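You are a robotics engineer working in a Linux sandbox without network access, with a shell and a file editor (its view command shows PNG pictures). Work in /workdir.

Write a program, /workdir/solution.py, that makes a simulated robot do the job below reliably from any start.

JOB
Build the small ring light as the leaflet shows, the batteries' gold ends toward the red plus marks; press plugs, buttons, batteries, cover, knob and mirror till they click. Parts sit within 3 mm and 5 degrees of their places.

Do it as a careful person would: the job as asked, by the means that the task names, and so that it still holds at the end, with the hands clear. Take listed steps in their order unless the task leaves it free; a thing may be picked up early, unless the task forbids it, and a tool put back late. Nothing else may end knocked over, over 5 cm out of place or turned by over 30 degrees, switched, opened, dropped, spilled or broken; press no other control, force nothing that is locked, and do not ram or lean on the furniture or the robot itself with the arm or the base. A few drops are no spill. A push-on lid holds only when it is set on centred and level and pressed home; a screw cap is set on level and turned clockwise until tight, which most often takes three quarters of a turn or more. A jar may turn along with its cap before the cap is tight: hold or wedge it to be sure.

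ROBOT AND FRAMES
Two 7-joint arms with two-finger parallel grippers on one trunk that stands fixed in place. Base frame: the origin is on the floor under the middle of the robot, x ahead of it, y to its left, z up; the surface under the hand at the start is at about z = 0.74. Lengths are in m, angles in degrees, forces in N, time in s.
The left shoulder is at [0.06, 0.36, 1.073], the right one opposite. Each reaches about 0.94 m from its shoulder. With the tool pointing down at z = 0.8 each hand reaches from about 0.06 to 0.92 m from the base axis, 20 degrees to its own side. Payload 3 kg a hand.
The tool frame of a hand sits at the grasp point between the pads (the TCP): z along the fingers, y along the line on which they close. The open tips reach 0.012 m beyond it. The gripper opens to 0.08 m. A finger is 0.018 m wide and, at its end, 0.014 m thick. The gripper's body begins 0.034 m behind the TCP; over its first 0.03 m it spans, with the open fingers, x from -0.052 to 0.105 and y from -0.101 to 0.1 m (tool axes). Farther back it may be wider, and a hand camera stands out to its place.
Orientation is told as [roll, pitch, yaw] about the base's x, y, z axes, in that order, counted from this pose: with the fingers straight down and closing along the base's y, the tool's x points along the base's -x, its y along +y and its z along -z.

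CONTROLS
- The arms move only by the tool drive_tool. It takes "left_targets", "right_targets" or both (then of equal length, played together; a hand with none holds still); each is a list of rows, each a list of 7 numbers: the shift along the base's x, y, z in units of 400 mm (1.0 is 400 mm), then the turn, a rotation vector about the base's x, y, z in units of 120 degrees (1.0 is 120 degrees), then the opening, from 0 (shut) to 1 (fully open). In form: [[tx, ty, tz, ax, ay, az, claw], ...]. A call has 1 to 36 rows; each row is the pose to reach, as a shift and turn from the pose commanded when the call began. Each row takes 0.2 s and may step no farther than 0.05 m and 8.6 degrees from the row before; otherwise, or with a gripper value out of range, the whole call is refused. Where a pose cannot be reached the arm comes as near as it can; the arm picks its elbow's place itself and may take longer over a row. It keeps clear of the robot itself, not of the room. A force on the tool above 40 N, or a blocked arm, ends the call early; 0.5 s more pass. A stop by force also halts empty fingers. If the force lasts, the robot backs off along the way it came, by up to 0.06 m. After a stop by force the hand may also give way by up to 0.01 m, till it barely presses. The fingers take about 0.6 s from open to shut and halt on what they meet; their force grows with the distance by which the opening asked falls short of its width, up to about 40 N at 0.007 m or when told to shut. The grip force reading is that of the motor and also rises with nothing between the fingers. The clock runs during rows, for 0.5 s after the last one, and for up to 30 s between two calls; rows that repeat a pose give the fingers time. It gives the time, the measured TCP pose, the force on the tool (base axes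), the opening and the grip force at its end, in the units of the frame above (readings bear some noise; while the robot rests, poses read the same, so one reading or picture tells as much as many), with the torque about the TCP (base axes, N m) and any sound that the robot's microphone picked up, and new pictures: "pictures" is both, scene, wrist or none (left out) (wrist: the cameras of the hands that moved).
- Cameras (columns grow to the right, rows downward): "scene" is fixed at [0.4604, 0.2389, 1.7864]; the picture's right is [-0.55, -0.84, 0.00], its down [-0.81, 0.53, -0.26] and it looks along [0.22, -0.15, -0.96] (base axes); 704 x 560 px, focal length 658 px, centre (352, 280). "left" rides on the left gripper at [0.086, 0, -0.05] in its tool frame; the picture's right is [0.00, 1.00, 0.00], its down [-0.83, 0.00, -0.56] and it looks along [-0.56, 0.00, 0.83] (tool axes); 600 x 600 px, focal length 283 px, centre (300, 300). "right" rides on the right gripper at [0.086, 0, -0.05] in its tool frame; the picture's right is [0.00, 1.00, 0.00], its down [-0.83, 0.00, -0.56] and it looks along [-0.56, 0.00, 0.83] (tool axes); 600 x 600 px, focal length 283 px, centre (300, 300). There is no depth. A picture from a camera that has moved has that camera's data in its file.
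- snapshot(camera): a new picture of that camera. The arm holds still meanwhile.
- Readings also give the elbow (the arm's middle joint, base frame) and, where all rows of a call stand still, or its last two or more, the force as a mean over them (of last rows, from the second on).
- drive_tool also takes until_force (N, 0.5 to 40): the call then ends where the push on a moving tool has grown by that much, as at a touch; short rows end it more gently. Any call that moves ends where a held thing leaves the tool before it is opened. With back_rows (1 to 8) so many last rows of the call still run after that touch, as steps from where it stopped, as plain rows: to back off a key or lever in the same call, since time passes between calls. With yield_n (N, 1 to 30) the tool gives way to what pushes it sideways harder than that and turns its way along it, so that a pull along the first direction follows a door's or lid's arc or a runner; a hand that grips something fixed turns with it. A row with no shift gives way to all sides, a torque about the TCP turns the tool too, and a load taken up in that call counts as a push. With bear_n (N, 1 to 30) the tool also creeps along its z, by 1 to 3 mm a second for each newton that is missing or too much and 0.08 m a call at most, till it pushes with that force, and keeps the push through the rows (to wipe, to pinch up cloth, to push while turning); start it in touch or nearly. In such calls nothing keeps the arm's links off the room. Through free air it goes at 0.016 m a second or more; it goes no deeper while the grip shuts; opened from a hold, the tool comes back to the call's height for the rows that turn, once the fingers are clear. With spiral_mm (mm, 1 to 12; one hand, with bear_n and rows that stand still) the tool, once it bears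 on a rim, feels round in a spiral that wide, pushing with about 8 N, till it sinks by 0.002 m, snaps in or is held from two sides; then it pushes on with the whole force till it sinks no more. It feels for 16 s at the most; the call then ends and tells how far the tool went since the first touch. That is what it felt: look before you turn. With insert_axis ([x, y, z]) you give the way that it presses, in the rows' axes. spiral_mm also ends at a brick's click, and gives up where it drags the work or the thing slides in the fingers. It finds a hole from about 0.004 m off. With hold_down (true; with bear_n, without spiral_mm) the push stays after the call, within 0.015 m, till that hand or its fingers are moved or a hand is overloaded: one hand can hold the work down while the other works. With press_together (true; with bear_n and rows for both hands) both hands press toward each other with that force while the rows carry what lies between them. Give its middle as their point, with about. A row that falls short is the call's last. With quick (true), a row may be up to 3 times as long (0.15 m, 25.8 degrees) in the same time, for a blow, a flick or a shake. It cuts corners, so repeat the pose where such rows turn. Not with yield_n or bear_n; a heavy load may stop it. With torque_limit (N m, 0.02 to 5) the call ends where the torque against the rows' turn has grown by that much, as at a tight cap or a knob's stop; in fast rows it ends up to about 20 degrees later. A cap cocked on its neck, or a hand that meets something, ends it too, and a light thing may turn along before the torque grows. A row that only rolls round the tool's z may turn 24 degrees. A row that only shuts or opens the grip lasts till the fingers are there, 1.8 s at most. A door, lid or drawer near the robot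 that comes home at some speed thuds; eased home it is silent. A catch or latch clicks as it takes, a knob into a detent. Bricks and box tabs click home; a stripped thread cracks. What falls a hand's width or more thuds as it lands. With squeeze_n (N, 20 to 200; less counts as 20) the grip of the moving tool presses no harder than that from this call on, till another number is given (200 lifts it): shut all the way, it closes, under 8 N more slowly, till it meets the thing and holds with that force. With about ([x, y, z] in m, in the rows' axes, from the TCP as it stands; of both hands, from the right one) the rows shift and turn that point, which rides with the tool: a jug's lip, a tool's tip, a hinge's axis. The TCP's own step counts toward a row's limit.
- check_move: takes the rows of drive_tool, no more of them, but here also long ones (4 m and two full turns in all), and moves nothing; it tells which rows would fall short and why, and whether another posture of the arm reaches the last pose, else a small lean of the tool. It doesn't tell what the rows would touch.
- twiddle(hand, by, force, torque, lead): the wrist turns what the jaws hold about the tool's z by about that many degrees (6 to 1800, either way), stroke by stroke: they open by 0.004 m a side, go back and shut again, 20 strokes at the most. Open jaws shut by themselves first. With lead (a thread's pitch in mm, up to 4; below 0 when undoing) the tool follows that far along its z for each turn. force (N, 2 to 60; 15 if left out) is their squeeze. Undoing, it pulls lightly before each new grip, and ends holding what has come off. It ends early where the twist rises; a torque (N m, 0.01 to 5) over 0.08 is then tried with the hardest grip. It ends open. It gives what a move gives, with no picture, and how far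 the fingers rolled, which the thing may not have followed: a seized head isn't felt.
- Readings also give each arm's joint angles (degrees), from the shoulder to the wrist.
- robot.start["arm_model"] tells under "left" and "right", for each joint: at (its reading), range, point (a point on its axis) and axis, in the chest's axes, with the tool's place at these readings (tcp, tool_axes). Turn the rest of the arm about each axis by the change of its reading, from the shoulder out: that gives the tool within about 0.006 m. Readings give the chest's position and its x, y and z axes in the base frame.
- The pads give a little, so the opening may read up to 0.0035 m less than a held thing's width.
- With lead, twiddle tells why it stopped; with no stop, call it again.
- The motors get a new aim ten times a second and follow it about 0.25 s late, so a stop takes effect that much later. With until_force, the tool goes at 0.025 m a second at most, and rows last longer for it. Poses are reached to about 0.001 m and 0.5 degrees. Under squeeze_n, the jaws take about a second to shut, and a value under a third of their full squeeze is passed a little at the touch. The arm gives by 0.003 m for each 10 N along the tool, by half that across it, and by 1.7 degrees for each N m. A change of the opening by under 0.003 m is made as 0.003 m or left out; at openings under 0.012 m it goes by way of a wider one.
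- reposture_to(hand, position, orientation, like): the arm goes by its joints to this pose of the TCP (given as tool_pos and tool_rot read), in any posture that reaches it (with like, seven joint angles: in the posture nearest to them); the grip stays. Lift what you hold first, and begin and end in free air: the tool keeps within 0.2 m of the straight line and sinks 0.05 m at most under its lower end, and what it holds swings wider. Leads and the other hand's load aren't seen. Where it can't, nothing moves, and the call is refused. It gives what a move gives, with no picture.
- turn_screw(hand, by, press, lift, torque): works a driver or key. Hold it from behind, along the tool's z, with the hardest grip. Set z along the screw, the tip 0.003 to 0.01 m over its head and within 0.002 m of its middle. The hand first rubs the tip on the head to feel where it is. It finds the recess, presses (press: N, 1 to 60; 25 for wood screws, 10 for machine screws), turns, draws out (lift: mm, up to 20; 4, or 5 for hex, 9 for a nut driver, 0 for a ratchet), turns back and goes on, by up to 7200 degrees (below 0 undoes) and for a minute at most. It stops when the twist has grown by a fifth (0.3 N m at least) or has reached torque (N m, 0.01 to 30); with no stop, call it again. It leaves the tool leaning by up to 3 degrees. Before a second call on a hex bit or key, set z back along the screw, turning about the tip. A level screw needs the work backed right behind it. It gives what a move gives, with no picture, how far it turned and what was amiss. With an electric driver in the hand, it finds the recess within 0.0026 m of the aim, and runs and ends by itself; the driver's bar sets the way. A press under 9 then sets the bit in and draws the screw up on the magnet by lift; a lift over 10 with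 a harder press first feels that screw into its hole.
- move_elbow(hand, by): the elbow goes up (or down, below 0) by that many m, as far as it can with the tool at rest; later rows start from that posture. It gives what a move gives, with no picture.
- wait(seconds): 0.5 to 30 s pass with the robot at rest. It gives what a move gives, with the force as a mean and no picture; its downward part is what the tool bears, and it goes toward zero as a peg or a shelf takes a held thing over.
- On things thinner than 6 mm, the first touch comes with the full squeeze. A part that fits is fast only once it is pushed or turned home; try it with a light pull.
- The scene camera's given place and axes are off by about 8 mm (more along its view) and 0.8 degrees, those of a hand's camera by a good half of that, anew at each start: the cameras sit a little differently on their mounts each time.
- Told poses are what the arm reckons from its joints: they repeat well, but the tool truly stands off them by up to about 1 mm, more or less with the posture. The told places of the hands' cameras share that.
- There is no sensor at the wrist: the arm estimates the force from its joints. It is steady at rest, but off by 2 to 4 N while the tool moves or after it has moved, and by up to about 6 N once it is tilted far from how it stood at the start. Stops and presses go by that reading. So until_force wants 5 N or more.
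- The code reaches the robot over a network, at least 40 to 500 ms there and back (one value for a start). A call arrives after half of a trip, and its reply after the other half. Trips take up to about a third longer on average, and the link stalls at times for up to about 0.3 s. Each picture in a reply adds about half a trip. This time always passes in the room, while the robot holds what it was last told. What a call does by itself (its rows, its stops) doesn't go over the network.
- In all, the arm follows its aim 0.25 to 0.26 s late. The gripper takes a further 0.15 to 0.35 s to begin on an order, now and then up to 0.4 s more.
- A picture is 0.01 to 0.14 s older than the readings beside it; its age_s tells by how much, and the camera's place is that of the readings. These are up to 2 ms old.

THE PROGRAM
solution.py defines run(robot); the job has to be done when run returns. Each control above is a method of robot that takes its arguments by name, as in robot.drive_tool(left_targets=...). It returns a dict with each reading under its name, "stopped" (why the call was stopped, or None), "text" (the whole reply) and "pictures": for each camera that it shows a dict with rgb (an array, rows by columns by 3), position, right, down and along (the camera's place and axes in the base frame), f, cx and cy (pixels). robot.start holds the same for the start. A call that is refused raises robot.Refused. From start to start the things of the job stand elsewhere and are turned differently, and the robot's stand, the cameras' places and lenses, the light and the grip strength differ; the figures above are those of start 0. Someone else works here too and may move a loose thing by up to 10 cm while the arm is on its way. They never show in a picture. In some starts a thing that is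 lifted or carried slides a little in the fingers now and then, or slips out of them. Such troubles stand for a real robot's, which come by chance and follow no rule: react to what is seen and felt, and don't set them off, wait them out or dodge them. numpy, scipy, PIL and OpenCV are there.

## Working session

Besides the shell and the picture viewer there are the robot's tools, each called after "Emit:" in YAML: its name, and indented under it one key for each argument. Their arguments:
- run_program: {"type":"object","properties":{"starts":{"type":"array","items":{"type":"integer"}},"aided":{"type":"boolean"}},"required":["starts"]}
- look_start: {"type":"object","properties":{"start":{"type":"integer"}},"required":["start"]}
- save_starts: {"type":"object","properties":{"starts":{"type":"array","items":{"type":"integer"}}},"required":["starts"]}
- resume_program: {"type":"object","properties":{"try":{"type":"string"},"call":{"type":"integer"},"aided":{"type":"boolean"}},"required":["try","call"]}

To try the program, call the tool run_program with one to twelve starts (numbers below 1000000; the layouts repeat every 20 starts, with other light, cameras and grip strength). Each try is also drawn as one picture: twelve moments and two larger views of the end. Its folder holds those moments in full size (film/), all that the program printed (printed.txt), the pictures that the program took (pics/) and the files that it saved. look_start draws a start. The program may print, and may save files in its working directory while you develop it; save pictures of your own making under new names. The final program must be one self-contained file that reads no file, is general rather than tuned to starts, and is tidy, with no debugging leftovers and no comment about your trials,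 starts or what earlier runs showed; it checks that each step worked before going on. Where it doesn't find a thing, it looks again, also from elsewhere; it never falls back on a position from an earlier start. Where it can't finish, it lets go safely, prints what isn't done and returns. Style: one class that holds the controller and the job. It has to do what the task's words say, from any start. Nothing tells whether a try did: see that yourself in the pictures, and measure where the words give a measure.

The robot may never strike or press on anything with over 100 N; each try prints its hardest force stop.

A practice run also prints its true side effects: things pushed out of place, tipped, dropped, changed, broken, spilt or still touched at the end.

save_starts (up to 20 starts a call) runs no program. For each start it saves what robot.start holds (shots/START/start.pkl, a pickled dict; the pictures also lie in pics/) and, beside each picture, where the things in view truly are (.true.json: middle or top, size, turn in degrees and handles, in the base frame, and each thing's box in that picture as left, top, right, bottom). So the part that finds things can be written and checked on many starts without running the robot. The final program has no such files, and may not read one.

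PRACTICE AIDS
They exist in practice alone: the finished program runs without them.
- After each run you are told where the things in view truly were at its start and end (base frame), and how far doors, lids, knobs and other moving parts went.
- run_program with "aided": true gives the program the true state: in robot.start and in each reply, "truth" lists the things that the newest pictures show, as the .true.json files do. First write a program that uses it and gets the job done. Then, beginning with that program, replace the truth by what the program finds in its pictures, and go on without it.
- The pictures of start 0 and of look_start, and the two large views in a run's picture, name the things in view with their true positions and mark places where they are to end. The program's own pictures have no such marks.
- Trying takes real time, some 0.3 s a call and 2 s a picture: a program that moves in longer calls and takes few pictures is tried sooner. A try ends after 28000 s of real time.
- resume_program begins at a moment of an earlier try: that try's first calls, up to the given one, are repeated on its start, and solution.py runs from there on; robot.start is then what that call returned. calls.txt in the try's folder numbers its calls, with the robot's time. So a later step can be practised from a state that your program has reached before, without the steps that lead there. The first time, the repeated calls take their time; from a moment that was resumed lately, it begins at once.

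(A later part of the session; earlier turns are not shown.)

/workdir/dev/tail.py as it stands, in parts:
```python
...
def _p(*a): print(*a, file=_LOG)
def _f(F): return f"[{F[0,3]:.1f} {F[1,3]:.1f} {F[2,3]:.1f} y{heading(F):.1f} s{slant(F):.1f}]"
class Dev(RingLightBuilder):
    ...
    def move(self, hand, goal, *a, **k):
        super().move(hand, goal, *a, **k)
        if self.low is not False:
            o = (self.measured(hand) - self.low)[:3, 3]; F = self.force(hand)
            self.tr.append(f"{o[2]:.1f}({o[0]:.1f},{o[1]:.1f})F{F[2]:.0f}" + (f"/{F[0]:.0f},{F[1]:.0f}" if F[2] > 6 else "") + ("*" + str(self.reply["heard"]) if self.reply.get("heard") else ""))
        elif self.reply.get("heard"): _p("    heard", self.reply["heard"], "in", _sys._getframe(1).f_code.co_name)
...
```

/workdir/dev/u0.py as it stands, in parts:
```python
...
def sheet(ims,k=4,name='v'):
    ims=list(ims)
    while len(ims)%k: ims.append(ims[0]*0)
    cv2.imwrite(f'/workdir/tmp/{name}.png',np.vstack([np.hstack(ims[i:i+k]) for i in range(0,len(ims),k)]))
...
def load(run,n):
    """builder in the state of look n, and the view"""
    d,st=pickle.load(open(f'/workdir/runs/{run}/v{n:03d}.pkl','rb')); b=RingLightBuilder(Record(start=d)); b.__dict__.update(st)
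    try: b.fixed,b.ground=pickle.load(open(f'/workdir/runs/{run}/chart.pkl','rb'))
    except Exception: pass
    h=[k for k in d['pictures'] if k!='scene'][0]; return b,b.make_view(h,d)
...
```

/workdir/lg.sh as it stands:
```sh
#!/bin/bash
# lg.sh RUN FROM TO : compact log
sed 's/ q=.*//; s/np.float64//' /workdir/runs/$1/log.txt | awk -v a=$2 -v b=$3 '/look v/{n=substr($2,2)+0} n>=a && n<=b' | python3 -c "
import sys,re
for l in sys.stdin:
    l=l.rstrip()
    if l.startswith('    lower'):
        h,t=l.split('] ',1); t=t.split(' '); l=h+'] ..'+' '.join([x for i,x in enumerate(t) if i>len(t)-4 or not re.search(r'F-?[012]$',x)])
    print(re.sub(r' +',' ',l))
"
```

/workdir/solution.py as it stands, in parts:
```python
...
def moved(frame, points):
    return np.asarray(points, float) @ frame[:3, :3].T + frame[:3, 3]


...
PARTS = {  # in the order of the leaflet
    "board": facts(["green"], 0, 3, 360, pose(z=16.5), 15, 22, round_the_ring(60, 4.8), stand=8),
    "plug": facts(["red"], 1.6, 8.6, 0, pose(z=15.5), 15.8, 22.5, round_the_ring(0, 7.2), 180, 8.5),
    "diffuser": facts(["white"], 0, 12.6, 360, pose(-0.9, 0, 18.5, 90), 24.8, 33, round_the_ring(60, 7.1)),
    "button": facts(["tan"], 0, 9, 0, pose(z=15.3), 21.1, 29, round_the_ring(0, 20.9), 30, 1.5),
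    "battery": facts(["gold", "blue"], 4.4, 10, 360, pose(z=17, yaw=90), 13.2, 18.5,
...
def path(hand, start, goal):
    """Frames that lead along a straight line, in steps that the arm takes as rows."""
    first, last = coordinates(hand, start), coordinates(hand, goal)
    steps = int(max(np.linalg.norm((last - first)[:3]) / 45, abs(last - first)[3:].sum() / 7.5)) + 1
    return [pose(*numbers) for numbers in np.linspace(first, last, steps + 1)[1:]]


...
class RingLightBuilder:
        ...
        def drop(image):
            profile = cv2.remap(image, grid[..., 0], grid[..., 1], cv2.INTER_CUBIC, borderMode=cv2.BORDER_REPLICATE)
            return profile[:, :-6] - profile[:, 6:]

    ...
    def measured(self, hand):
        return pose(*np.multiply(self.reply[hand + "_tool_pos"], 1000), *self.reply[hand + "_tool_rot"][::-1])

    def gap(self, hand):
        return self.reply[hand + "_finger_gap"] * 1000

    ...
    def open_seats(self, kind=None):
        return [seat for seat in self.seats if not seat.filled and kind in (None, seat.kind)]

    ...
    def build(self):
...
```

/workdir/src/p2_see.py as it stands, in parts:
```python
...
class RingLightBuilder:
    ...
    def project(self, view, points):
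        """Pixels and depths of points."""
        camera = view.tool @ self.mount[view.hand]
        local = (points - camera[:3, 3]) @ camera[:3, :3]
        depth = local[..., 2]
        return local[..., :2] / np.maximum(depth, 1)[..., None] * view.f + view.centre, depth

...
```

```bash
cd /workdir; cat dev/u0.py; cat dev/vv.py; ls dev | tr '\n' ' '; nproc
```

```text
import pickle,sys,time,json,glob,os
exec(''.join(open(f).read() for f in sorted(glob.glob('/workdir/src/p*.py'))))
np.set_printoptions(precision=2,suppress=True,linewidth=200)
def rd(run,n): return pickle.load(open(f'/workdir/runs/{run}/{n}.pkl','rb'))
def V(b,run,n):
    d=rd(run,n); h=[k for k in d['pictures'] if k!='scene'][0]; return b.make_view(h,d)
def draw(b,view,kind,frame,hiders=(),size=450):
    sh=SHAPES[kind] if isinstance(kind,str) else kind
    q=b.outline(view,sh,frame,[*hiders]+([(hand_shape(view.gap),view.tool)] if isinstance(kind,str) else []))[1]
    if not len(q): return np.zeros((size,size,3),np.uint8)
    lo=q.min(0)-8; hi=q.max(0)+8; k=size/max(hi-lo); M=np.array([[k,0,-lo[0]*k],[0,k,-lo[1]*k]])
    im=cv2.warpAffine((255*(view.rgb[...,::-1]/255.)**.7).astype(np.uint8),M,(size,size),flags=cv2.INTER_CUBIC)
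    for u in (q-lo)*k: cv2.circle(im,(int(u[0]*16),int(u[1]*16)),14,(255,0,255),-1,16,4)
    return im[::-1,::-1].copy()
def sheet(ims,k=4,name='v'):
    ims=list(ims)
    while len(ims)%k: ims.append(ims[0]*0)
    cv2.imwrite(f'/workdir/tmp/{name}.png',np.vstack([np.hstack(ims[i:i+k]) for i in range(0,len(ims),k)]))
NAMES={'housing':'housing','board':'board','diffuser':'diffuser','plug':'plug','button':'button','blue battery':'battery','cover':'cover','mirror':'mirror','knob':'knob'}
REST={'board':751.6,'battery':747.3,'housing':740}
def things(tr):
    out=[]
    for t in tr:
        k=[v for n,v in NAMES.items() if n in t['name']]
        if not k: continue
        k=k[0]; c=np.array(t['centre'])*1000; a=t['yaw']+90
        off={'housing':46.5,'board':11.5,'diffuser':11.5}.get(k,0)
        out.append((k,pose(*(c[:2]+polar(off,a)),REST.get(k,743.6),a)))
    return out
def truth(s):
    tr={}
    for c in('left','right','scene'):
        for t in json.load(open(f'/workdir/shots/{s%20}/pics/000_{c}.true.json'))['things']: tr[(t['name'],tuple(t['centre']))]=t
    return things(tr.values())
S9=[20,21,23,26,27,28,29,32,36,38]
def white_of(rgb):
    p=rgb[::4,::4].reshape(-1,3).astype(float)+1; u=np.log(p[:,0]/p[:,1]); v=np.log(p[:,2]/p[:,1])
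    p=p[(u>-.04)&(u<.2)&(v>-.2)&(v<0)]; return np.median(p[p[:,1]>=np.median(p[:,1])],0)
def setup(s):
    b=RingLightBuilder(Record(start=pickle.load(open(f'/workdir/shots/{s%20}/start.pkl','rb')))); f=f'/workdir/tmp/cal{s}.pkl'; b.mount={h:LENS.copy() for h in('left','right')}
    if s==11: N={'left':[('004_start11',n) for n in 'La0 La2 La4 Lb0 Lb2 Lb4 Lc2 Ld2'.split()],'right':[('004_start11',n) for n in 'Ra0 Ra1 Ra2 Ra3 Ra4 Re0'.split()]}; W={h:pickle.load(open('/workdir/shots/11/start.pkl','rb'))['pictures'][h]['rgb'] for h in N}
    else: N={h:[(f'009_start{s}',f'{h}_c{i}') for i in range(5)] for h in b.mount}; W={h:rd(f'009_start{s}',h+'_s0')['pictures'][h]['rgb'] for h in N}
    b.white={h:white_of(W[h]) for h in W}; b.balance={h:w[1]/w for h,w in b.white.items()}
    if not os.path.exists(f):
        H=[p for k,p in truth(s) if k=='housing'][0]; R={h:b.adjust_mount(h,[V(b,*n) for n in N[h]],H) for h in N}; print(s,[(r[0][:3,3],heading(r[0]).round(2),round(r[1],2)) for r in R.values()])
        pickle.dump((b.mount,{h:R[h][0] for h in R}),open(f,'wb'))
    b.mount,b.H=pickle.load(open(f,'rb')); b.mount['above']=pose(roll=180); return b
def S(H,r,a,z): return H@pose(*polar(r,a),z,a)
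def A(x,y,z,a): return pose(x,y,z,a)@pose(66)
H11=pose(571.1,-9.8,740,11.25)
L11=[('board0',A(458.2,302.9,752,-3.85),S(H11,66,60,5),16.5,0),('board1',A(515.9,299.1,752,-3.9),S(H11,66,180,5),16.5,0),('board2',A(573.5,295.2,752,-3.9),S(H11,66,-60,5),16.5,0),
('plug0',pose(517.2,168.7,744),S(H11,66,0,7.8),15.5,0),('plug1',pose(569.2,165.2,744),S(H11,66,120,7.8),15.5,0),('plug2',pose(620.6,161.7,744),S(H11,66,-120,7.8),15.5,0),
('diff0',A(467.5,-339.3,744,-2.77),S(H11,66,60,7.8),18.5,-90),('diff1',A(525.4,-342.1,744,-2.77),S(H11,66,180,7.8),18.5,-90),('diff2',A(583.3,-344.9,744,-2.77),S(H11,66,-60,7.8),18.5,90),
('button0',pose(536.3,-212.2,744),S(H11,66,0,21.4),15.3,0),('button1',pose(591.3,-214.9,744),S(H11,66,120,21.4),15.3,0),('button2',pose(646.5,-217.7,744),S(H11,66,-120,21.4),15.3,0),
('batt0',pose(432.9,253.4,747.6,-3.84),H11@pose(-103,0,9.7),17,-90),('batt1',pose(438.6,338,747.6,-3.84),H11@pose(-121,0,9.7),17,-90),
('mirror',pose(460.9,-256.6,744),S(H11,0,0,11.6),15,0),('knob',pose(446.3,173.5,744),H11@pose(-156,0,10),17,0),('cover',pose(453.2,-371.6,744,-2.83),H11@pose(-112,0,22.6),15.2,0)]
def kn(n): k=n.rstrip('012'); return {'diff':'diffuser','batt':'battery'}.get(k,k)
def alltruth(s):
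    T=truth(s); P=[p for k,p in T if k=='plug']; P.sort(key=lambda p:p[0,3]); B=[p for k,p in T if k=='button']; B.sort(key=lambda p:p[0,3])
    return T+[('knob',P[0]@pose(-71,0)),('mirror',B[0]@pose(-73.2,-48))]
def labels(b,v,k,F):
    lab=np.zeros((600,600),np.uint8); cs=[]
    for own,(sh,G) in ((1,(SHAPES[k],F)),(0,(hand_shape(v.gap),v.tool))):
        for c,p in sh:
            uv,d=b.project(v,moved(G,p))
            if d.min()<5: continue
            if c not in cs: cs.append(c)
            cv2.fillConvexPoly(lab,(cv2.convexHull(uv.astype('f'))*16).astype('i'),cs.index(c)+1,8,4)
    return {c:cv2.erode((lab==i+1).astype('B'),np.ones((3,3)))>0 for i,c in enumerate(cs) if c}
def load(run,n):
    """builder in the state of look n, and the view"""
    d,st=pickle.load(open(f'/workdir/runs/{run}/v{n:03d}.pkl','rb')); b=RingLightBuilder(Record(start=d)); b.__dict__.update(st)
    try: b.fixed,b.ground=pickle.load(open(f'/workdir/runs/{run}/chart.pkl','rb'))
    except Exception: pass
    h=[k for k in d['pictures'] if k!='scene'][0]; return b,b.make_view(h,d)
def ortho(b,v,c,half,z,k=2):
    g=np.stack(np.mgrid[half:-half:-1/k,half:-half:-1/k],-1)+c[:2]
    uv=b.project(v,np.dstack([g,np.full(g.shape[:2],z)]))[0].astype('f')
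    return (255*(cv2.remap(v.rgb,uv,None,cv2.INTER_CUBIC)[...,::-1].clip(0,255)/255)**.8).astype('B'),g
def ff(F): return f"[{F[0,3]:.1f} {F[1,3]:.1f} {F[2,3]:.1f} y{heading(F):.1f} s{slant(F):.1f}]"
import sys,pickle,cv2,numpy as np
r=sys.argv[1]; ims=[]
for n in sys.argv[2:]:
    d=pickle.load(open(f'/workdir/runs/{r}/v{int(n):03d}.pkl','rb'))[0]; h=[k for k in d['pictures'] if k!='scene'][0]
    im=(255*(d['pictures'][h]['rgb'][::-1,::-1,::-1]/255.)**.8).astype(np.uint8)[60:]
    im=cv2.resize(im,(500,450),interpolation=3); cv2.putText(im,n,(5,20),0,.7,(0,255,255),2); ims.append(im)
k=min(3,len(ims))
while len(ims)%k: ims.append(ims[0]*0)
cv2.imwrite('/workdir/tmp/v.png',np.vstack([np.hstack(ims[i:i+k]) for i in range(0,len(ims),k)]))
ba.py base.py c1.py core0.py d1.py d2.py d3.py d4.py d5.py d6.py d7.py d8.py d9.py e1.py e2.py e3.py e4.py e5.py e6.py ed.py geo.py o1.py o2.py o3.py o4.py rec1.py show.py t0.py t1.py t2.py t3.py t4.py tail.py u0.py u1.py u10.py u11.py u12.py u13.py u14.py u2.py u3.py u4.py u5.py u6.py u7.py u8.py u9.py vv.py w1.py w10.py w11.py w12.py w13.py w2.py w3.py w4.py w5.py w6.py w7.py w8.py w9.py x1.py 2
```

```bash
cd /workdir; cat > dev/slides.py <<'E'
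import sys,re,glob
import numpy as np
for r in sorted(sum((glob.glob(f'/workdir/runs/{a}*') for a in sys.argv[1:]),[])):
    out=[];n=0
    try: L=open(r+'/log.txt').readlines()
    except Exception: continue
    for l in L:
        if l.startswith('  look'): n=int(l.split()[1][1:])
        if 'in track_held' in l:
            s=np.array(re.search(r'step \[(.*?)\]',l).group(1).split(),float); sup=float(l.split()[-1])
            if abs(s[:3]).max()>2 or abs(s[3:]).max()>3 or sup<0.7: out.append(f"{n}:{l.split()[1]} x{s[0]:.1f} z{s[2]:.1f} p{s[4]:.1f} s{sup}")
    if out: print(r[14:],' | '.join(out))
E
python3 dev/slides.py 014 015 016 017
```

```text
014_start42 27:board x-0.2 z-1.2 p-5.7 s0.86 | 66:battery x-1.7 z-0.2 p-0.1 s0.65 | 69:mirror x-0.0 z-3.5 p0.1 s0.93
014_start47 64:board x0.2 z-0.2 p-4.3 s0.97
014_start56 46:diffuser x-0.5 z-0.2 p0.1 s0.69 | 63:battery x-0.2 z-3.2 p6.6 s0.75
015_start45 50:button x1.1 z0.3 p-0.1 s0.65
015_start57 42:diffuser x-0.1 z-2.5 p0.1 s0.91
015_start58 69:knob x0.3 z0.1 p-0.1 s0.57
016_start60 48:diffuser x-0.2 z-0.4 p0.0 s0.69 | 51:diffuser x-0.3 z-4.1 p0.1 s0.72
016_start61 17:board x0.1 z-0.9 p-4.2 s0.84 | 46:diffuser x-0.3 z-5.0 p0.3 s0.82
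016_start63 67:mirror x0.5 z-3.9 p0.2 s0.9
016_start72 38:diffuser x0.0 z-6.1 p0.0 s0.9 | 53:button x0.9 z0.3 p-0.2 s0.6
017_start65 68:knob x-0.1 z0.1 p-0.1 s0.58
017_start69 62:button x0.2 z0.2 p-0.2 s0.56
017_start76 34:plug x-2.6 z-0.4 p0.0 s0.89
017_start77 45:diffuser x-1.3 z2.2 p-0.2 s0.6 | 46:diffuser x0.8 z-3.5 p0.1 s0.77
017_start79 38:diffuser x0.1 z-0.1 p0.0 s0.65
```

```bash
cd /workdir; cat > dev/drop.py <<'E'

# ---- development: emulated slip-outs
class Dropper(Dev):
    rng = None; chance = 0.35
    def sweep(self, hand, goal, opening):
        if self.rng is None: self.rng = np.random.default_rng(int(abs(self.robot.start["pictures"]["scene"]["position"][0]) * 1e5) + int(self.robot.start["pictures"]["scene"]["rgb"].sum()) % 1000)
        if self.held and not self.held.tries and _sys._getframe(2).f_code.co_name == "place" and self.rng.random() < self.chance and self.held.seat.kind + str(len(self.open_seats())) not in self.__dict__.setdefault("done", set()):
            self.done.add(self.held.seat.kind + str(len(self.open_seats())))
            frames = path(hand, self.aim[hand], goal)[:19]; k = self.rng.integers(0, len(frames)); start = self.aim[hand]
            frames = (frames + [frames[-1]] * 3)[:k + 3]; wide = (PARTS[self.held.seat.kind].gap + 5) / 80
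            rows = [[*(f - start)[:3, 3] / 400, *Rotation.from_matrix(f[:3, :3] @ start[:3, :3].T).as_rotvec(degrees=True) / 120, wide * (i >= k)] for i, f in enumerate(frames)]
            self.reply = self.robot.drive_tool(**{hand + "_targets": np.array(rows).tolist()}); self.aim[hand] = self.measured(hand)
            self.move(hand, self.aim[hand], wide * 80, rest=2); self.move(hand, self.aim[hand], 0, rest=3)
            _p("DROP", self.held.seat.kind, _f(frames[k]), _f(self.aim[hand]), "in housing", moved(np.linalg.inv(self.housing), self.aim[hand][:3, 3])[:2], "gap", self.gap(hand))
            raise RuntimeError("DROP " + self.held.seat.kind)
        super().sweep(hand, goal, opening)
def run(robot):
    Dropper(robot).build(); _p("END")
E
cat > build.sh <<'E'
#!/bin/bash
cd /workdir
if [ "$1" = final ]; then cat src/p*.py > solution.py; elif [ "$1" = drop ]; then cat src/p*.py dev/tail.py dev/drop.py > solution.py; else cat src/p*.py dev/tail.py > solution.py; fi
python3 -m py_compile solution.py && wc -l solution.py
E
./build.sh final; cp solution.py old/final_a.py
```

```text
1146 solution.py
```

```bash
cd /workdir; ./build.sh drop
```

```text
1228 solution.py
```

Emit:
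run_program:
  starts: [81,85,88,91,92,95]

```text
start 81: the program ran to its end; ended at 681 s after 487 calls; force stops 0; side effects: none; picture: runs/018_start81/film.png
truly, at the start (base frame, m): ring light housing middle [0.608, 0.068, 0.753], turned 101.0 degrees; curved lamp board middle [0.655, 0.392, 0.757], turned -93.0 degrees; curved diffuser middle [0.694, -0.246, 0.75], turned -77.0 degrees; curved lamp board middle [0.597, 0.395, 0.757], turned -93.0 degrees; curved diffuser middle [0.638, -0.259, 0.75], turned -77.0 degrees; curved lamp board middle [0.539, 0.398, 0.757], turned -93.0 degrees; curved diffuser middle [0.581, -0.271, 0.75], turned -77.0 degrees; link plug middle [0.651, 0.262, 0.748], turned -93.0 degrees; lock button middle [0.668, -0.119, 0.749], turned -77.0 degrees; link plug middle [0.599, 0.265, 0.748], turned -93.0 degrees; lock button middle [0.614, -0.131, 0.749], turned -77.0 degrees; link plug middle [0.547, 0.267, 0.748], turned -93.0 degrees; lock button middle [0.561, -0.143, 0.749], turned -77.0 degrees; blue battery middle [0.465, 0.434, 0.755], turned -93.0 degrees; blue battery middle [0.461, 0.349, 0.755], turned -93.0 degrees; battery cover middle [0.523, -0.318, 0.749], turned -77.0 degrees
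truly, at the end (base frame, m): ring light housing middle [0.606, 0.068, 0.753], turned 101.0 degrees; curved lamp board middle [0.543, 0.007, 0.75], turned 161.0 degrees; curved diffuser middle [0.613, 0.069, 0.755], turned -79.0 degrees; curved lamp board middle [0.525, 0.1, 0.75], turned 42.0 degrees; curved diffuser middle [0.543, 0.007, 0.754], turned 161.0 degrees; curved lamp board middle [0.613, 0.069, 0.75], turned -79.0 degrees; curved diffuser middle [0.525, 0.1, 0.754], turned 42.0 degrees; link plug middle [0.604, 0.009, 0.753], turned -123.0 degrees; lock button middle [0.496, 0.046, 0.766], turned -51.0 degrees; link plug middle [0.496, 0.046, 0.752], turned -66.0 degrees; lock button middle [0.601, 0.061, 0.751], turned -145.0 degrees; link plug middle [0.582, 0.121, 0.752], turned -156.0 degrees; lock button middle [0.604, 0.009, 0.766], turned -65.0 degrees; blue battery middle [0.465, 0.434, 0.755], turned -93.0 degrees; blue battery middle [0.461, 0.349, 0.755], turned -93.0 degrees; battery cover middle [0.523, -0.318, 0.749], turned -77.0 degrees
T: DROP board
T: DROP plug
T: DROP button
T: DROP button
T: the left hand did not arrive: stopped in row 2 (left hand): the force 
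T: the left hand did not arrive: stopped in row 2 (left hand): the force 
T: the left hand did not arrive: stopped in row 2 (left hand): the force 
T: the left hand did not arrive: stopped in row 2 (left hand): the force 
T: the left hand did not arrive: stopped in row 2 (left hand): the force 
T: the button was not where it had been
T: the left hand did not arrive: stopped in row 1 (left hand): the force 
T: the left hand did not arrive: stopped in row 2 (left hand): the force 
T: the left hand did not arrive: stopped in row 2 (left hand): the force 
T: the left hand did not arrive: stopped in row 2 (left hand): the force 
T: the left hand did not arrive: stopped in row 2 (left hand): the force 
T: the left hand did not arrive: stopped in row 2 (left hand): the force 
T: the left hand did not arrive: stopped in row 2 (left hand): the force 
T: the left hand did not arrive: stopped in row 2 (left hand): the force 
Not done: button, battery, battery, mirror, knob, cover.

start 85: the program ran to its end; ended at 589 s after 501 calls; force stops 0; side effects: none; picture: runs/018_start85/film.png
truly, at the start (base frame, m): ring light housing middle [0.534, 0.06, 0.753], turned -85.0 degrees; curved lamp board middle [0.604, 0.36, 0.757], turned -88.0 degrees; curved diffuser middle [0.609, -0.343, 0.75], turned -96.0 degrees; curved lamp board middle [0.546, 0.358, 0.757], turned -88.0 degrees; curved diffuser middle [0.551, -0.336, 0.75], turned -96.0 degrees; curved lamp board middle [0.488, 0.356, 0.757], turned -88.0 degrees; curved diffuser middle [0.494, -0.33, 0.75], turned -96.0 degrees; link plug middle [0.611, 0.23, 0.748], turned -88.0 degrees; lock button middle [0.625, -0.214, 0.749], turned -96.0 degrees; link plug middle [0.559, 0.228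, 0.748], turned -88.0 degrees; lock button middle [0.57, -0.208, 0.749], turned -96.0 degrees; link plug middle [0.507, 0.227, 0.748], turned -88.0 degrees; lock button middle [0.515, -0.202, 0.749], turned -96.0 degrees; blue battery middle [0.411, 0.386, 0.755], turned -88.0 degrees; blue battery middle [0.414, 0.301, 0.755], turned -88.0 degrees; battery cover middle [0.423, -0.356, 0.749], turned -96.0 degrees
truly, at the end (base frame, m): ring light housing middle [0.533, 0.059, 0.753], turned -85.0 degrees; curved lamp board middle [0.61, 0.018, 0.75], turned -145.0 degrees; curved diffuser middle [0.609, -0.343, 0.75], turned -96.0 degrees; curved lamp board middle [0.446, -0.06, 0.745], turned -149.0 degrees; curved diffuser middle [0.551, -0.336, 0.75], turned -96.0 degrees; curved lamp board middle [0.572, 0.133, 0.758], turned -109.0 degrees; curved diffuser middle [0.494, -0.33, 0.75], turned -96.0 degrees; link plug middle [0.611, 0.23, 0.748], turned -88.0 degrees; lock button middle [0.625, -0.214, 0.749], turned -96.0 degrees; link plug middle [0.559, 0.228, 0.748], turned -88.0 degrees; lock button middle [0.57, -0.208, 0.749], turned -96.0 degrees; link plug middle [0.507, 0.226, 0.748], turned -88.0 degrees; lock button middle [0.515, -0.202, 0.749], turned -96.0 degrees; blue battery middle [0.411, 0.386, 0.755], turned -88.0 degrees; blue battery middle [0.414, 0.301, 0.755], turned -88.0 degrees; battery cover middle [0.423, -0.356, 0.749], turned -96.0 degrees
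T: DROP board
T: the board does not go into its seat
T: the board does not go into its seat
T: the board does not go into its seat
T: the board does not go into its seat
T: the board does not go into its seat
T: the board does not go into its seat
T: the board does not go into its seat
T: the board does not go into its seat
Not done: board, board, plug, plug, plug, diffuser, diffuser, diffuser, button, button, button, battery, battery, mirror, knob, cover.

start 88: the program ran to its end; ended at 1405 s after 957 calls; force stops 0; side effects: none; picture: runs/018_start88/film.png
truly, at the start (base frame, m): ring light housing middle [0.548, 0.043, 0.753], turned -94.0 degrees; curved lamp board middle [0.605, 0.358, 0.757], turned -88.0 degrees; curved diffuser middle [0.621, -0.281, 0.75], turned -96.0 degrees; curved lamp board middle [0.547, 0.356, 0.757], turned -88.0 degrees; curved diffuser middle [0.563, -0.275, 0.75], turned -96.0 degrees; curved lamp board middle [0.489, 0.354, 0.757], turned -88.0 degrees; curved diffuser middle [0.506, -0.269, 0.75], turned -96.0 degrees; link plug middle [0.611, 0.228, 0.748], turned -88.0 degrees; lock button middle [0.636, -0.152, 0.749], turned -96.0 degrees; link plug middle [0.559, 0.226, 0.748], turned -88.0 degrees; lock button middle [0.581, -0.146, 0.749], turned -96.0 degrees; link plug middle [0.507, 0.224, 0.748], turned -88.0 degrees; lock button middle [0.527, -0.141, 0.749], turned -96.0 degrees; blue battery middle [0.411, 0.384, 0.755], turned -88.0 degrees; blue battery middle [0.414, 0.299, 0.755], turned -88.0 degrees; battery cover middle [0.435, -0.295, 0.749], turned -96.0 degrees
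truly, at the end (base frame, m): ring light housing middle [0.546, 0.043, 0.753], turned -94.0 degrees; curved lamp board middle [0.538, 0.044, 0.75], turned 86.0 degrees; curved diffuser middle [0.539, 0.044, 0.754], turned 86.0 degrees; curved lamp board middle [0.623, 0.086, 0.75], turned -34.0 degrees; curved diffuser middle [0.616, -0.008, 0.754], turned -154.0 degrees; curved lamp board middle [0.616, -0.009, 0.75], turned -154.0 degrees; curved diffuser middle [0.623, 0.086, 0.754], turned -34.0 degrees; link plug middle [0.659, 0.036, 0.752], turned -70.0 degrees; lock button middle [0.659, 0.036, 0.766], turned -85.0 degrees; link plug middle [0.564, 0.1, 0.752], turned -131.0 degrees; lock button middle [0.646, 0.005, 0.766], turned -86.0 degrees; link plug middle [0.556, -0.014, 0.753], turned -178.0 degrees; lock button middle [0.556, -0.014, 0.766], turned -99.0 degrees; blue battery middle [0.411, 0.384, 0.755], turned -88.0 degrees; blue battery middle [0.414, 0.299, 0.755], turned -88.0 degrees; battery cover middle [0.435, -0.295, 0.749], turned -96.0 degrees
T: the fingers closed to 0.0 mm instead of 15.8 mm
T: the plug was not where it had been
T: DROP diffuser
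T: DROP button
T: a button is nowhere to be seen
T: a button is nowhere to be seen
T: a button is nowhere to be seen
T: a button is nowhere to be seen
T: a button is nowhere to be seen
T: a button is nowhere to be seen
T: a button is nowhere to be seen
T: a button is nowhere to be seen
T: a button is nowhere to be seen
T: a button is nowhere to be seen
T: a button is nowhere to be seen
T: a button is nowhere to be seen
T: a button is nowhere to be seen
T: a button is nowhere to be seen
T: a button is nowhere to be seen
T: a button is nowhere to be seen
Not done: button, battery, battery, mirror, knob, cover.

start 91: the program ran to its end; ended at 568 s after 328 calls; force stops 0; side effects: none; picture: runs/018_start91/film.png
truly, at the start (base frame, m): ring light housing middle [0.525, -0.019, 0.753], turned -79.0 degrees; curved lamp board middle [0.628, 0.291, 0.757], turned -94.0 degrees; curved diffuser middle [0.637, -0.348, 0.75], turned -93.0 degrees; curved lamp board middle [0.57, 0.295, 0.757], turned -94.0 degrees; curved diffuser middle [0.579, -0.345, 0.75], turned -93.0 degrees; curved lamp board middle [0.512, 0.299, 0.757], turned -94.0 degrees; curved diffuser middle [0.521, -0.342, 0.75], turned -93.0 degrees; link plug middle [0.62, 0.161, 0.748], turned -94.0 degrees; lock button middle [0.645, -0.218, 0.749], turned -93.0 degrees; link plug middle [0.568, 0.165, 0.748], turned -94.0 degrees; lock button middle [0.59, -0.216, 0.749], turned -93.0 degrees; link plug middle [0.516, 0.168, 0.748], turned -94.0 degrees; lock button middle [0.535, -0.213, 0.749], turned -93.0 degrees; blue battery middle [0.438, 0.337, 0.755], turned -94.0 degrees; blue battery middle [0.432, 0.252, 0.755], turned -94.0 degrees; battery cover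 middle [0.452, -0.372, 0.749], turned -93.0 degrees
truly, at the end (base frame, m): ring light housing middle [0.524, -0.018, 0.753], turned -78.0 degrees; curved lamp board middle [0.587, 0.042, 0.75], turned -18.0 degrees; curved diffuser middle [0.637, -0.348, 0.75], turned -93.0 degrees; curved lamp board middle [0.516, -0.02, 0.75], turned 101.0 degrees; curved diffuser middle [0.579, -0.345, 0.75], turned -93.0 degrees; curved lamp board middle [0.605, -0.05, 0.75], turned -138.0 degrees; curved diffuser middle [0.521, -0.342, 0.75], turned -93.0 degrees; link plug middle [0.634, 0.004, 0.752], turned -67.0 degrees; lock button middle [0.645, -0.218, 0.749], turned -93.0 degrees; link plug middle [0.526, 0.098, 0.748], turned -177.0 degrees; lock button middle [0.59, -0.216, 0.749], turned -93.0 degrees; link plug middle [0.526, 0.04, 0.752], turned -114.0 degrees; lock button middle [0.535, -0.213, 0.749], turned -93.0 degrees; blue battery middle [0.438, 0.337, 0.755], turned -94.0 degrees; blue battery middle [0.432, 0.252, 0.755], turned -94.0 degrees; battery cover middle [0.452, -0.372, 0.749], turned -93.0 degrees
T: DROP board
T: DROP plug
T: the plug was not where it had been
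T: the plug was not where it had been
T: the plug was not where it had been
T: the plug was not where it had been
T: the plug was not where it had been
T: the plug was not where it had been
T: the plug was not where it had been
T: the plug was not where it had been
T: the plug was not where it had been
T: the plug was not where it had been
T: the plug was not where it had been
T: the plug was not where it had been
T: the plug was not where it had been
T: the plug was not where it had been
T: the plug was not where it had been
T: the plug was not where it had been
Not done: plug, diffuser, diffuser, diffuser, button, button, button, battery, battery, mirror, knob, cover.

start 92: the program ran to its end; ended at 854 s after 530 calls; force stops 0; side effects: none; picture: runs/018_start92/film.png
truly, at the start (base frame, m): ring light housing middle [0.523, 0.06, 0.753], turned -90.0 degrees; curved lamp board middle [0.61, 0.359, 0.757], turned -92.0 degrees; curved diffuser middle [0.639, -0.233, 0.75], turned -77.0 degrees; curved lamp board middle [0.552, 0.361, 0.757], turned -92.0 degrees; curved diffuser middle [0.583, -0.246, 0.75], turned -77.0 degrees; curved lamp board middle [0.494, 0.363, 0.757], turned -92.0 degrees; curved diffuser middle [0.526, -0.259, 0.75], turned -77.0 degrees; link plug middle [0.607, 0.229, 0.748], turned -92.0 degrees; lock button middle [0.613, -0.106, 0.749], turned -77.0 degrees; link plug middle [0.555, 0.231, 0.748], turned -92.0 degrees; lock button middle [0.559, -0.118, 0.749], turned -77.0 degrees; link plug middle [0.503, 0.233, 0.748], turned -92.0 degrees; lock button middle [0.505, -0.13, 0.749], turned -77.0 degrees; blue battery middle [0.419, 0.399, 0.755], turned -92.0 degrees; blue battery middle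 [0.416, 0.314, 0.755], turned -92.0 degrees; battery cover middle [0.468, -0.305, 0.749], turned -77.0 degrees
truly, at the end (base frame, m): ring light housing middle [0.591, 0.077, 0.753], turned -90.0 degrees; curved lamp board middle [0.647, 0.141, 0.757], turned -127.0 degrees; curved diffuser middle [0.639, -0.233, 0.75], turned -77.0 degrees; curved lamp board middle [0.431, 0.573, 0.745], turned -60.0 degrees; curved diffuser middle [0.583, -0.246, 0.75], turned -77.0 degrees; curved lamp board middle [0.665, 0.031, 0.75], turned -150.0 degrees; curved diffuser middle [0.526, -0.259, 0.75], turned -77.0 degrees; link plug middle [0.607, 0.229, 0.748], turned -92.0 degrees; lock button middle [0.613, -0.106, 0.749], turned -77.0 degrees; link plug middle [0.555, 0.231, 0.748], turned -92.0 degrees; lock button middle [0.559, -0.118, 0.749], turned -77.0 degrees; link plug middle [0.503, 0.233, 0.748], turned -92.0 degrees; lock button middle [0.505, -0.13, 0.749], turned -77.0 degrees; blue battery middle [0.419, 0.399, 0.755], turned -92.0 degrees; blue battery middle [0.416, 0.314, 0.755], turned -92.0 degrees; battery cover middle [0.468, -0.305, 0.749], turned -77.0 degrees
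T: the pictures of the housing do not agree
T: DROP board
T: the board does not go into its seat
T: the board does not go into its seat
T: the board does not go into its seat
T: the board does not go into its seat
T: the board does not go into its seat
T: the board does not go into its seat
T: the board does not go into its seat
T: the board does not go into its seat
Not done: board, board, plug, plug, plug, diffuser, diffuser, diffuser, button, button, button, battery, battery, mirror, knob, cover.

start 95: the program ran to its end; ended at 506 s after 414 calls; force stops 0; side effects: none; picture: runs/018_start95/film.png
truly, at the start (base frame, m): ring light housing middle [0.584, 0.001, 0.753], turned -89.0 degrees; curved lamp board middle [0.674, 0.367, 0.757], turned -82.0 degrees; curved diffuser middle [0.685, -0.301, 0.75], turned -93.0 degrees; curved lamp board middle [0.616, 0.359, 0.757], turned -82.0 degrees; curved diffuser middle [0.627, -0.298, 0.75], turned -93.0 degrees; curved lamp board middle [0.559, 0.352, 0.757], turned -82.0 degrees; curved diffuser middle [0.569, -0.296, 0.75], turned -93.0 degrees; link plug middle [0.693, 0.238, 0.748], turned -82.0 degrees; lock button middle [0.693, -0.172, 0.749], turned -93.0 degrees; link plug middle [0.641, 0.231, 0.748], turned -82.0 degrees; lock button middle [0.638, -0.169, 0.749], turned -93.0 degrees; link plug middle [0.59, 0.225, 0.748], turned -82.0 degrees; lock button middle [0.583, -0.166, 0.749], turned -93.0 degrees; blue battery middle [0.479, 0.374, 0.755], turned -82.0 degrees; blue battery middle [0.49, 0.29, 0.755], turned -82.0 degrees; battery cover middle [0.5, -0.325, 0.749], turned -93.0 degrees
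truly, at the end (base frame, m): ring light housing middle [0.582, 0.003, 0.753], turned -90.0 degrees; curved lamp board middle [0.438, 0.11, 0.745], turned -90.0 degrees; curved diffuser middle [0.685, -0.302, 0.75], turned -93.0 degrees; curved lamp board middle [0.544, 0.1, 0.745], turned -150.0 degrees; curved diffuser middle [0.627, -0.299, 0.75], turned -93.0 degrees; curved lamp board middle [0.68, -0.063, 0.75], turned -130.0 degrees; curved diffuser middle [0.569, -0.296, 0.75], turned -93.0 degrees; link plug middle [0.693, 0.238, 0.748], turned -82.0 degrees; lock button middle [0.693, -0.172, 0.749], turned -93.0 degrees; link plug middle [0.641, 0.231, 0.748], turned -82.0 degrees; lock button middle [0.638, -0.169, 0.749], turned -93.0 degrees; link plug middle [0.59, 0.225, 0.748], turned -82.0 degrees; lock button middle [0.583, -0.166, 0.749], turned -93.0 degrees; blue battery middle [0.479, 0.374, 0.755], turned -82.0 degrees; blue battery middle [0.49, 0.29, 0.755], turned -82.0 degrees; battery cover middle [0.5, -0.325, 0.749], turned -93.0 degrees
T: DROP board
T: the board does not go into its seat
T: the board does not go into its seat
T: the board does not go into its seat
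T: the board does not go into its seat
T: the board does not go into its seat
T: the board does not go into its seat
Not done: board, board, board, plug, plug, plug, diffuser, diffuser, diffuser, button, button, button, battery, battery, mirror, knob, cover.
```

```bash
cd /workdir; grep -H "^DROP" runs/018*/log.txt | cut -c10-200; for s in 81 85 88 91 92 95; do echo == $s; n=$(grep -n "^DROP" runs/018_start$s/log.txt | tail -1 | cut -d: -f1); sed -n "$n,$((n+13))p" runs/018_start$s/log.txt | sed 's/ q=.*//' | cut -c1-170; done
```

```text
start81/log.txt:DROP board [603.3 375.8 802.1 y-17.5 s0.0] [597.4 356.5 802.6 y-32.5 s0.2] in housing [ -93.48 -284.76] gap 0.0
start81/log.txt:DROP plug [563.6 200.2 802.1 y-58.2 s0.0] [569.5 177.8 802.1 y-72.2 s0.0] in housing [ -30.92 -114.76] gap 0.0
start81/log.txt:DROP button [567.3 -60.1 802.1 y25.6 s0.0] [520.6 9.7 802.5 y36.3 s0.3] in housing [49.46 40.09] gap 0.0
start81/log.txt:DROP button [578.2 51.1 802.1 y-39.9 s0.0] [581.0 98.3 802.6 y-25.9 s0.2] in housing [-26.89 -34.83] gap 0.0
start85/log.txt:DROP board [578.5 126.1 802.0 y-36.1 s0.0] [605.3 49.3 802.2 y-48.7 s0.4] in housing [ 23.72 -17.58] gap 0.0
start88/log.txt:DROP diffuser [555.8 -175.9 801.8 y62.5 s0.0] [583.1 -112.2 801.2 y47.6 s0.3] in housing [  -0.67 -152.84] gap 0.0
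start88/log.txt:DROP button [643.0 -0.3 801.8 y24.0 s0.0] [658.9 36.1 802.2 y26.4 s0.3] in housing [66.47 -0.21] gap 0.0
start91/log.txt:DROP board [584.4 205.9 802.0 y23.2 s0.0] [585.9 161.0 802.0 y37.1 s0.3] in housing [ 48.49 164.85] gap 0.0
start91/log.txt:DROP plug [534.3 64.7 802.0 y-42.0 s0.0] [526.7 39.5 802.3 y-49.0 s0.0] in housing [-32.58  56.92] gap 0.0
start92/log.txt:DROP board [653.2 149.3 802.0 y-37.9 s0.0] [666.5 65.1 802.0 y-52.1 s0.1] in housing [ 27.58 -15.6 ] gap 0.0
start95/log.txt:DROP board [664.0 -55.3 802.3 y-59.5 s0.0] [664.0 -55.9 802.4 y-59.5 s0.5] in housing [ 33.01 -57.77] gap 0.0
== 81
DROP button [578.2 51.1 802.1 y-39.9 s0.0] [581.0 98.3 802.6 y-25.9 s0.2] in housing [-26.89 -34.83] gap 0.0
TROUBLE DROP button advance>place>travel>sweep
  look v065 left [540.1 118.6 909.5 y-26.8 s0.3] t=539.7 from look_at
    find button [603.0 59.0 743.8 y-0.0 s0.0] 1.77
PLAN button left cost 56.4 at [603.0 59.0 759.1 y-0.0 s0.0] makeshift False cpu 0.1
  look v066 left [595.3 103.9 801.6 y-0.1 s0.4] t=542.9 from pick
  look v067 left [603.5 59.1 801.9 y-0.1 s0.4] t=545.0 from pick
    refit button in track_part [600.2 61.1 748.2 y-0.0 s0.0] step [-2.76  2.11  4.37 -0.   -0.   -0.  ] sup 0.69
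    grasp off [ 0.68 -0.79  9.92] gap 30.0 F [-0.7  2.1 -0.3] grip 0.5
TROUBLE the left hand did not arrive: stopped in row 2 (left hand): the force on the tool changed by as much as was asked; the commanded pose now lies on the row's line, 
PLAN button left cost 50.7 at [600.2 61.1 763.5 y30.0 s0.0] makeshift False cpu 0.1
  look v068 left [569.7 99.7 801.8 y29.8 s0.3] t=551.9 from pick
  look v069 left [600.1 61.2 801.4 y29.8 s0.3] t=554.0 from pick
    refit button in track_part [600.0 61.2 748.6 y-0.0 s0.0] step [-0.22  0.1   0.43 -0.   -0.    0.  ] sup 0.69
== 85
DROP board [578.5 126.1 802.0 y-36.1 s0.0] [605.3 49.3 802.2 y-48.7 s0.4] in housing [ 23.72 -17.58] gap 0.0
TROUBLE DROP board advance>place>travel>sweep
PLAN board left cost 0.3 at [616.1 360.8 768.1 y2.0 s0.0] makeshift False cpu 0.1
  look v017 left [605.9 405.5 802.3 y1.9 s0.4] t=91.5 from pick
  look v018 left [615.8 360.6 801.9 y1.9 s0.4] t=93.5 from pick
    refit board in track_part [615.8 361.0 751.7 y1.9 s0.0] step [-0.26  0.2   0.07  0.   -0.   -0.04] sup 0.91
    grasp off [-0.99 -0.29 -0.17] gap 15.3 F [ 0.2  0.1 -0.1] grip 25.3
  look v019 left [617.5 10.6 801.8 y-55.2 s0.4] t=102.7 from place
    refit board in track_held [617.9 9.9 785.6 y-55.2 s0.4] step [ 0.69  0.01  0.29 -0.02  0.12  0.01] sup 0.98
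    refit housing in track_housing [580.2 64.7 740.0 y4.8 s0.0] step [-0.   -0.07 -0.04  0.    0.    0.02] sup 0.78
    lower [617.5 11.2 761.0 y-55.2 s0.1] 25.9(-0.6,-0.2)F1 23.8(0.5,-0.2)F1 21.3(-0.1,0.3)F1 18.5(-0.1,0.2)F1 15.0(-0.3,0.2)F1 12.6(-0.2,0.1)F1 9.5(0.0,0.1)F2 6.0(0.0,0.0
    -> (False, np.float64(-0.36688872279307816)) gap 15.3
  look v020 left [617.1 10.4 801.9 y-55.3 s0.4] t=119.9 from lies_in
    fit housing [580.5 64.8 739.9 y4.8 s0.0] step [ 0.31  0.03 -0.01  0.    0.   -0.06] sup 0.81
== 88
DROP button [643.0 -0.3 801.8 y24.0 s0.0] [658.9 36.1 802.2 y26.4 s0.3] in housing [66.47 -0.21] gap 0.0
TROUBLE DROP button advance>place>travel>sweep
PLAN button right cost 0.5 at [635.3 -152.4 758.7 y15.0 s0.0] makeshift False cpu 0.1
  look v060 right [639.0 -195.8 801.8 y15.1 s0.2] t=498.5 from pick
  look v061 right [635.7 -152.2 801.7 y15.2 s0.3] t=500.6 from pick
    refit button in track_part [634.7 -152.5 743.2 y0.0 s0.0] step [-0.56 -0.08 -0.2  -0.    0.    0.  ] sup 0.83
    grasp off [-0.53  0.32 -0.27] gap 20.7 F [-0.6  1.8  0.4] grip 36.1
  look v062 right [658.9 36.0 801.8 y26.2 s0.3] t=509.4 from place
    refit button in track_held [659.0 36.0 786.6 y26.2 s0.3] step [ 0.02 -0.02  0.05 -0.   -0.08 -0.  ] sup 0.96
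    refit housing in track_housing [592.4 40.0 739.2 y-4.0 s0.0] step [-0.22 -0.59 -0.62 -0.    0.   -0.26] sup 0.85
    lower [658.2 35.5 775.3 y26.0 s0.1] 10.1(0.0,0.1)F1 8.1(0.1,0.0)F-1 5.2(0.2,0.1)F-0 3.7(0.1,0.1)F-0 3.3(-0.1,0.0)F3 1.3(0.0,0.0)F2 1.2(0.1,0.1)F4 1.1(0.1,0.1)F8/-5,-1
    -> (True, np.float64(0.10093222580530892)) gap 20.7
  look v063 right [592.1 -167.8 909.2 y19.6 s0.4] t=526.2 from look_at
  look v064 right [615.8 -193.8 909.6 y64.7 s0.3] t=529.8 from look_at
== 91
DROP plug [534.3 64.7 802.0 y-42.0 s0.0] [526.7 39.5 802.3 y-49.0 s0.0] in housing [-32.58  56.92] gap 0.0
TROUBLE DROP plug advance>place>travel>sweep
PLAN plug left cost 0.2 at [515.3 168.4 759.1 y-30.0 s0.0] makeshift False cpu 0.2
  look v032 left [485.0 129.5 802.3 y-30.0 s0.3] t=263.1 from pick
  look v033 left [515.0 168.2 801.9 y-30.0 s0.3] t=265.8 from pick
    refit plug in track_part [515.2 168.6 743.8 y-0.0 s0.0] step [-0.1   0.17  0.21  0.    0.   -0.  ] sup 0.89
    grasp off [-0.05 -0.17  0.3 ] gap 14.7 F [0.8 1.1 0.4] grip 40.8
  look v034 left [526.3 39.6 801.9 y-48.4 s0.2] t=275.3 from place
    refit plug in track_held [526.2 39.7 786.4 y-48.4 s0.3] step [-0.12 -0.06 -0.02  0.01  0.04  0.  ] sup 1.00
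    refit housing in track_housing [569.9 -10.1 739.8 y11.2 s0.0] step [ 0.14 -0.12 -0.14 -0.    0.   -0.07] sup 0.91
    lower [526.6 39.5 762.6 y-48.8 s0.0] 23.4(-0.6,-0.1)F1 22.2(1.0,0.1)F1 18.8(-0.3,0.4)F-1 17.4(-0.3,-0.1)F2 12.7(-0.1,-0.0)F0 11.7(-0.3,0.2)F-0 9.8(-0.2,0.1)F0 9.3(-0.
    -> (True, np.float64(0.6384274917375024)) gap 14.7
PLAN plug left cost 0.5 at [618.6 161.2 759.1 y-15.0 s0.0] makeshift False cpu 0.1
  look v035 left [622.5 204.7 802.3 y-15.2 s0.3] t=304.2 from pick
== 92
DROP board [653.2 149.3 802.0 y-37.9 s0.0] [666.5 65.1 802.0 y-52.1 s0.1] in housing [ 27.58 -15.6 ] gap 0.0
TROUBLE DROP board advance>place>travel>sweep
PLAN board left cost 0.4 at [505.4 362.9 768.0 y-2.2 s0.0] makeshift False cpu 0.1
  look v025 left [495.3 318.4 801.9 y-2.1 s0.3] t=160.8 from pick
  look v026 left [505.1 363.4 801.9 y-2.1 s0.3] t=163.9 from pick
    refit board in track_part [505.3 362.8 751.7 y-2.1 s0.0] step [-0.08 -0.07  0.19 -0.   -0.    0.05] sup 0.93
    grasp off [-0.89  0.51  0.58] gap 14.8 F [-0.2 -0.9  0.4] grip 30.2
  look v027 left [672.3 23.5 802.3 y-59.4 s0.3] t=176.1 from place
    refit board in track_held [672.8 22.7 785.2 y-59.4 s0.4] step [ 0.94 -0.01 -0.61  0.02 -0.02  0.03] sup 0.98
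    refit housing in track_housing [638.7 80.3 740.0 y0.6 s0.0] step [-0.09 -0.14  0.07 -0.    0.    0.02] sup 0.74
    lower [671.8 24.3 761.9 y-59.4 s0.0] 26.5(0.5,0.2)F1 24.5(-0.2,0.0)F2 21.4(-0.4,0.0)F2 17.7(-0.3,-0.3)F2 15.3(-0.3,0.5)F1 12.7(-0.6,0.4)F1 9.5(0.2,0.2)F2 6.4(-0.0,0.6
    -> (False, np.float64(-0.3489772069501669)) gap 14.8
  look v028 left [671.4 23.6 801.5 y-59.4 s0.4] t=202.3 from lies_in
    fit housing [638.7 80.4 739.8 y0.6 s0.0] step [ 0.02  0.15 -0.23  0.    0.   -0.02] sup 0.77
== 95
DROP board [664.0 -55.3 802.3 y-59.5 s0.0] [664.0 -55.9 802.4 y-59.5 s0.5] in housing [ 33.01 -57.77] gap 0.0
TROUBLE DROP board advance>place>travel>sweep
PLAN board left cost 0.9 at [629.5 360.9 768.4 y7.4 s0.0] makeshift False cpu 0.1
  look v017 left [615.8 406.1 802.7 y7.3 s0.5] t=97.2 from pick
  look v018 left [628.9 361.3 802.6 y7.4 s0.4] t=99.3 from pick
    refit board in track_part [628.2 360.4 752.3 y7.5 s0.0] step [-1.36 -0.39  0.35 -0.   -0.    0.12] sup 0.95
    grasp off [0.45 0.24 0.4 ] gap 14.7 F [1.4 0.1 0.9] grip 41.5
  look v019 left [664.0 -55.2 803.2 y-59.3 s0.4] t=109.1 from place
    refit board in track_held [664.4 -55.7 785.0 y-59.6 s8.3] step [ 0.56  0.11 -1.69 -0.11 -7.96 -0.31] sup 0.96
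    refit housing in track_housing [631.0 1.6 741.3 y0.3 s0.0] step [ 0.47 -0.01  1.02 -0.    0.   -0.17] sup 0.70
    lower [665.2 -57.2 764.2 y-59.4 s8.0] 26.4(0.0,0.7)F-0 24.9(0.4,-0.1)F0 21.6(0.1,-0.3)F1 18.3(-0.1,0.4)F0 15.7(-0.1,0.3)F1 12.6(-0.2,0.2)F1 10.6(0.2,0.3)F4 10.6(0.4,0
    -> (False, np.float64(9.923215273562391)) gap 14.7
    lower [666.1 -56.6 764.2 y-59.4 s8.0] 14.7(0.3,-0.4)F-0 14.0(-0.2,0.6)F0 10.5(-0.2,0.6)F2 10.4(0.7,-0.4)F7/0,3 10.4(-0.2,-0.8)F2
    -> (False, np.float64(10.423215273562278)) gap 14.7
```

```bash
cd /workdir; cat > dev/y1.py <<'E'
from u0 import *
ims=[]
for run,n,c in [('018_start81',65,(601,61,751)),('018_start81',66,(601,61,751)),('018_start81',67,(601,61,751)),('018_start85',22,(572,133,758)),('018_start88',65,(646,5,766)),('018_start91',40,(526,98,748)),('018_start91',41,(526,98,748)),('018_start91',42,(526,98,748)),('018_start92',27,(647,141,757)),('018_start92',30,(647,141,757)),('018_start95',19,(680,-63,750)),('018_start85',19,(572,133,758))]:
    b,v=load(run,n); uv,d=b.project(v,np.array(c,float)); h=v.f/d*(75 if run[-2:] in('85','92','95') else 30); k=175/h
    im=cv2.warpAffine((255*(v.rgb[...,::-1]/255.)**.7).astype(np.uint8),np.array([[k,0,175-uv[0]*k],[0,k,175-uv[1]*k]]),(350,350),flags=cv2.INTER_CUBIC)[::-1,::-1].copy()
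    cv2.putText(im,f'{run[-2:]} {n}',(5,20),0,.6,(0,255,255),2); ims.append(im)
sheet(ims)
E
cd dev; export OMP_NUM_THREADS=1 OPENBLAS_NUM_THREADS=1; python3 y1.py; cd ..; ./lg.sh 018_start91 38 42
```

```text
 look v038 left [575.5 176.9 910.2 y-19.9 s0.4] t=345.4 from look_at
 find plug [524.8 98.0 743.6 y-0.0 s0.0] 1.32
PLAN plug right cost 1.8 at [524.8 98.0 759.1 y75.0 s0.0] makeshift False cpu 0.1
 park left swivel 10 -> 9
 look v039 right [560.6 86.2 802.2 y74.8 s0.3] t=353.8 from pick
 look v040 right [524.7 97.9 802.1 y75.1 s0.3] t=356.2 from pick
 refit plug in track_part [526.3 98.5 743.4 y-0.0 s0.0] step [ 1.5 0.52 -0.16 -0. 0. -0. ] sup 0.43
TROUBLE the plug was not where it had been advance>pick>track_part
 park right swivel 51 -> 9
 look v041 left [484.7 120.8 910.1 y-29.1 s0.3] t=364.6 from look_at
 look v042 left [480.5 85.6 910.0 y15.5 s0.4] t=368.5 from look_at
```

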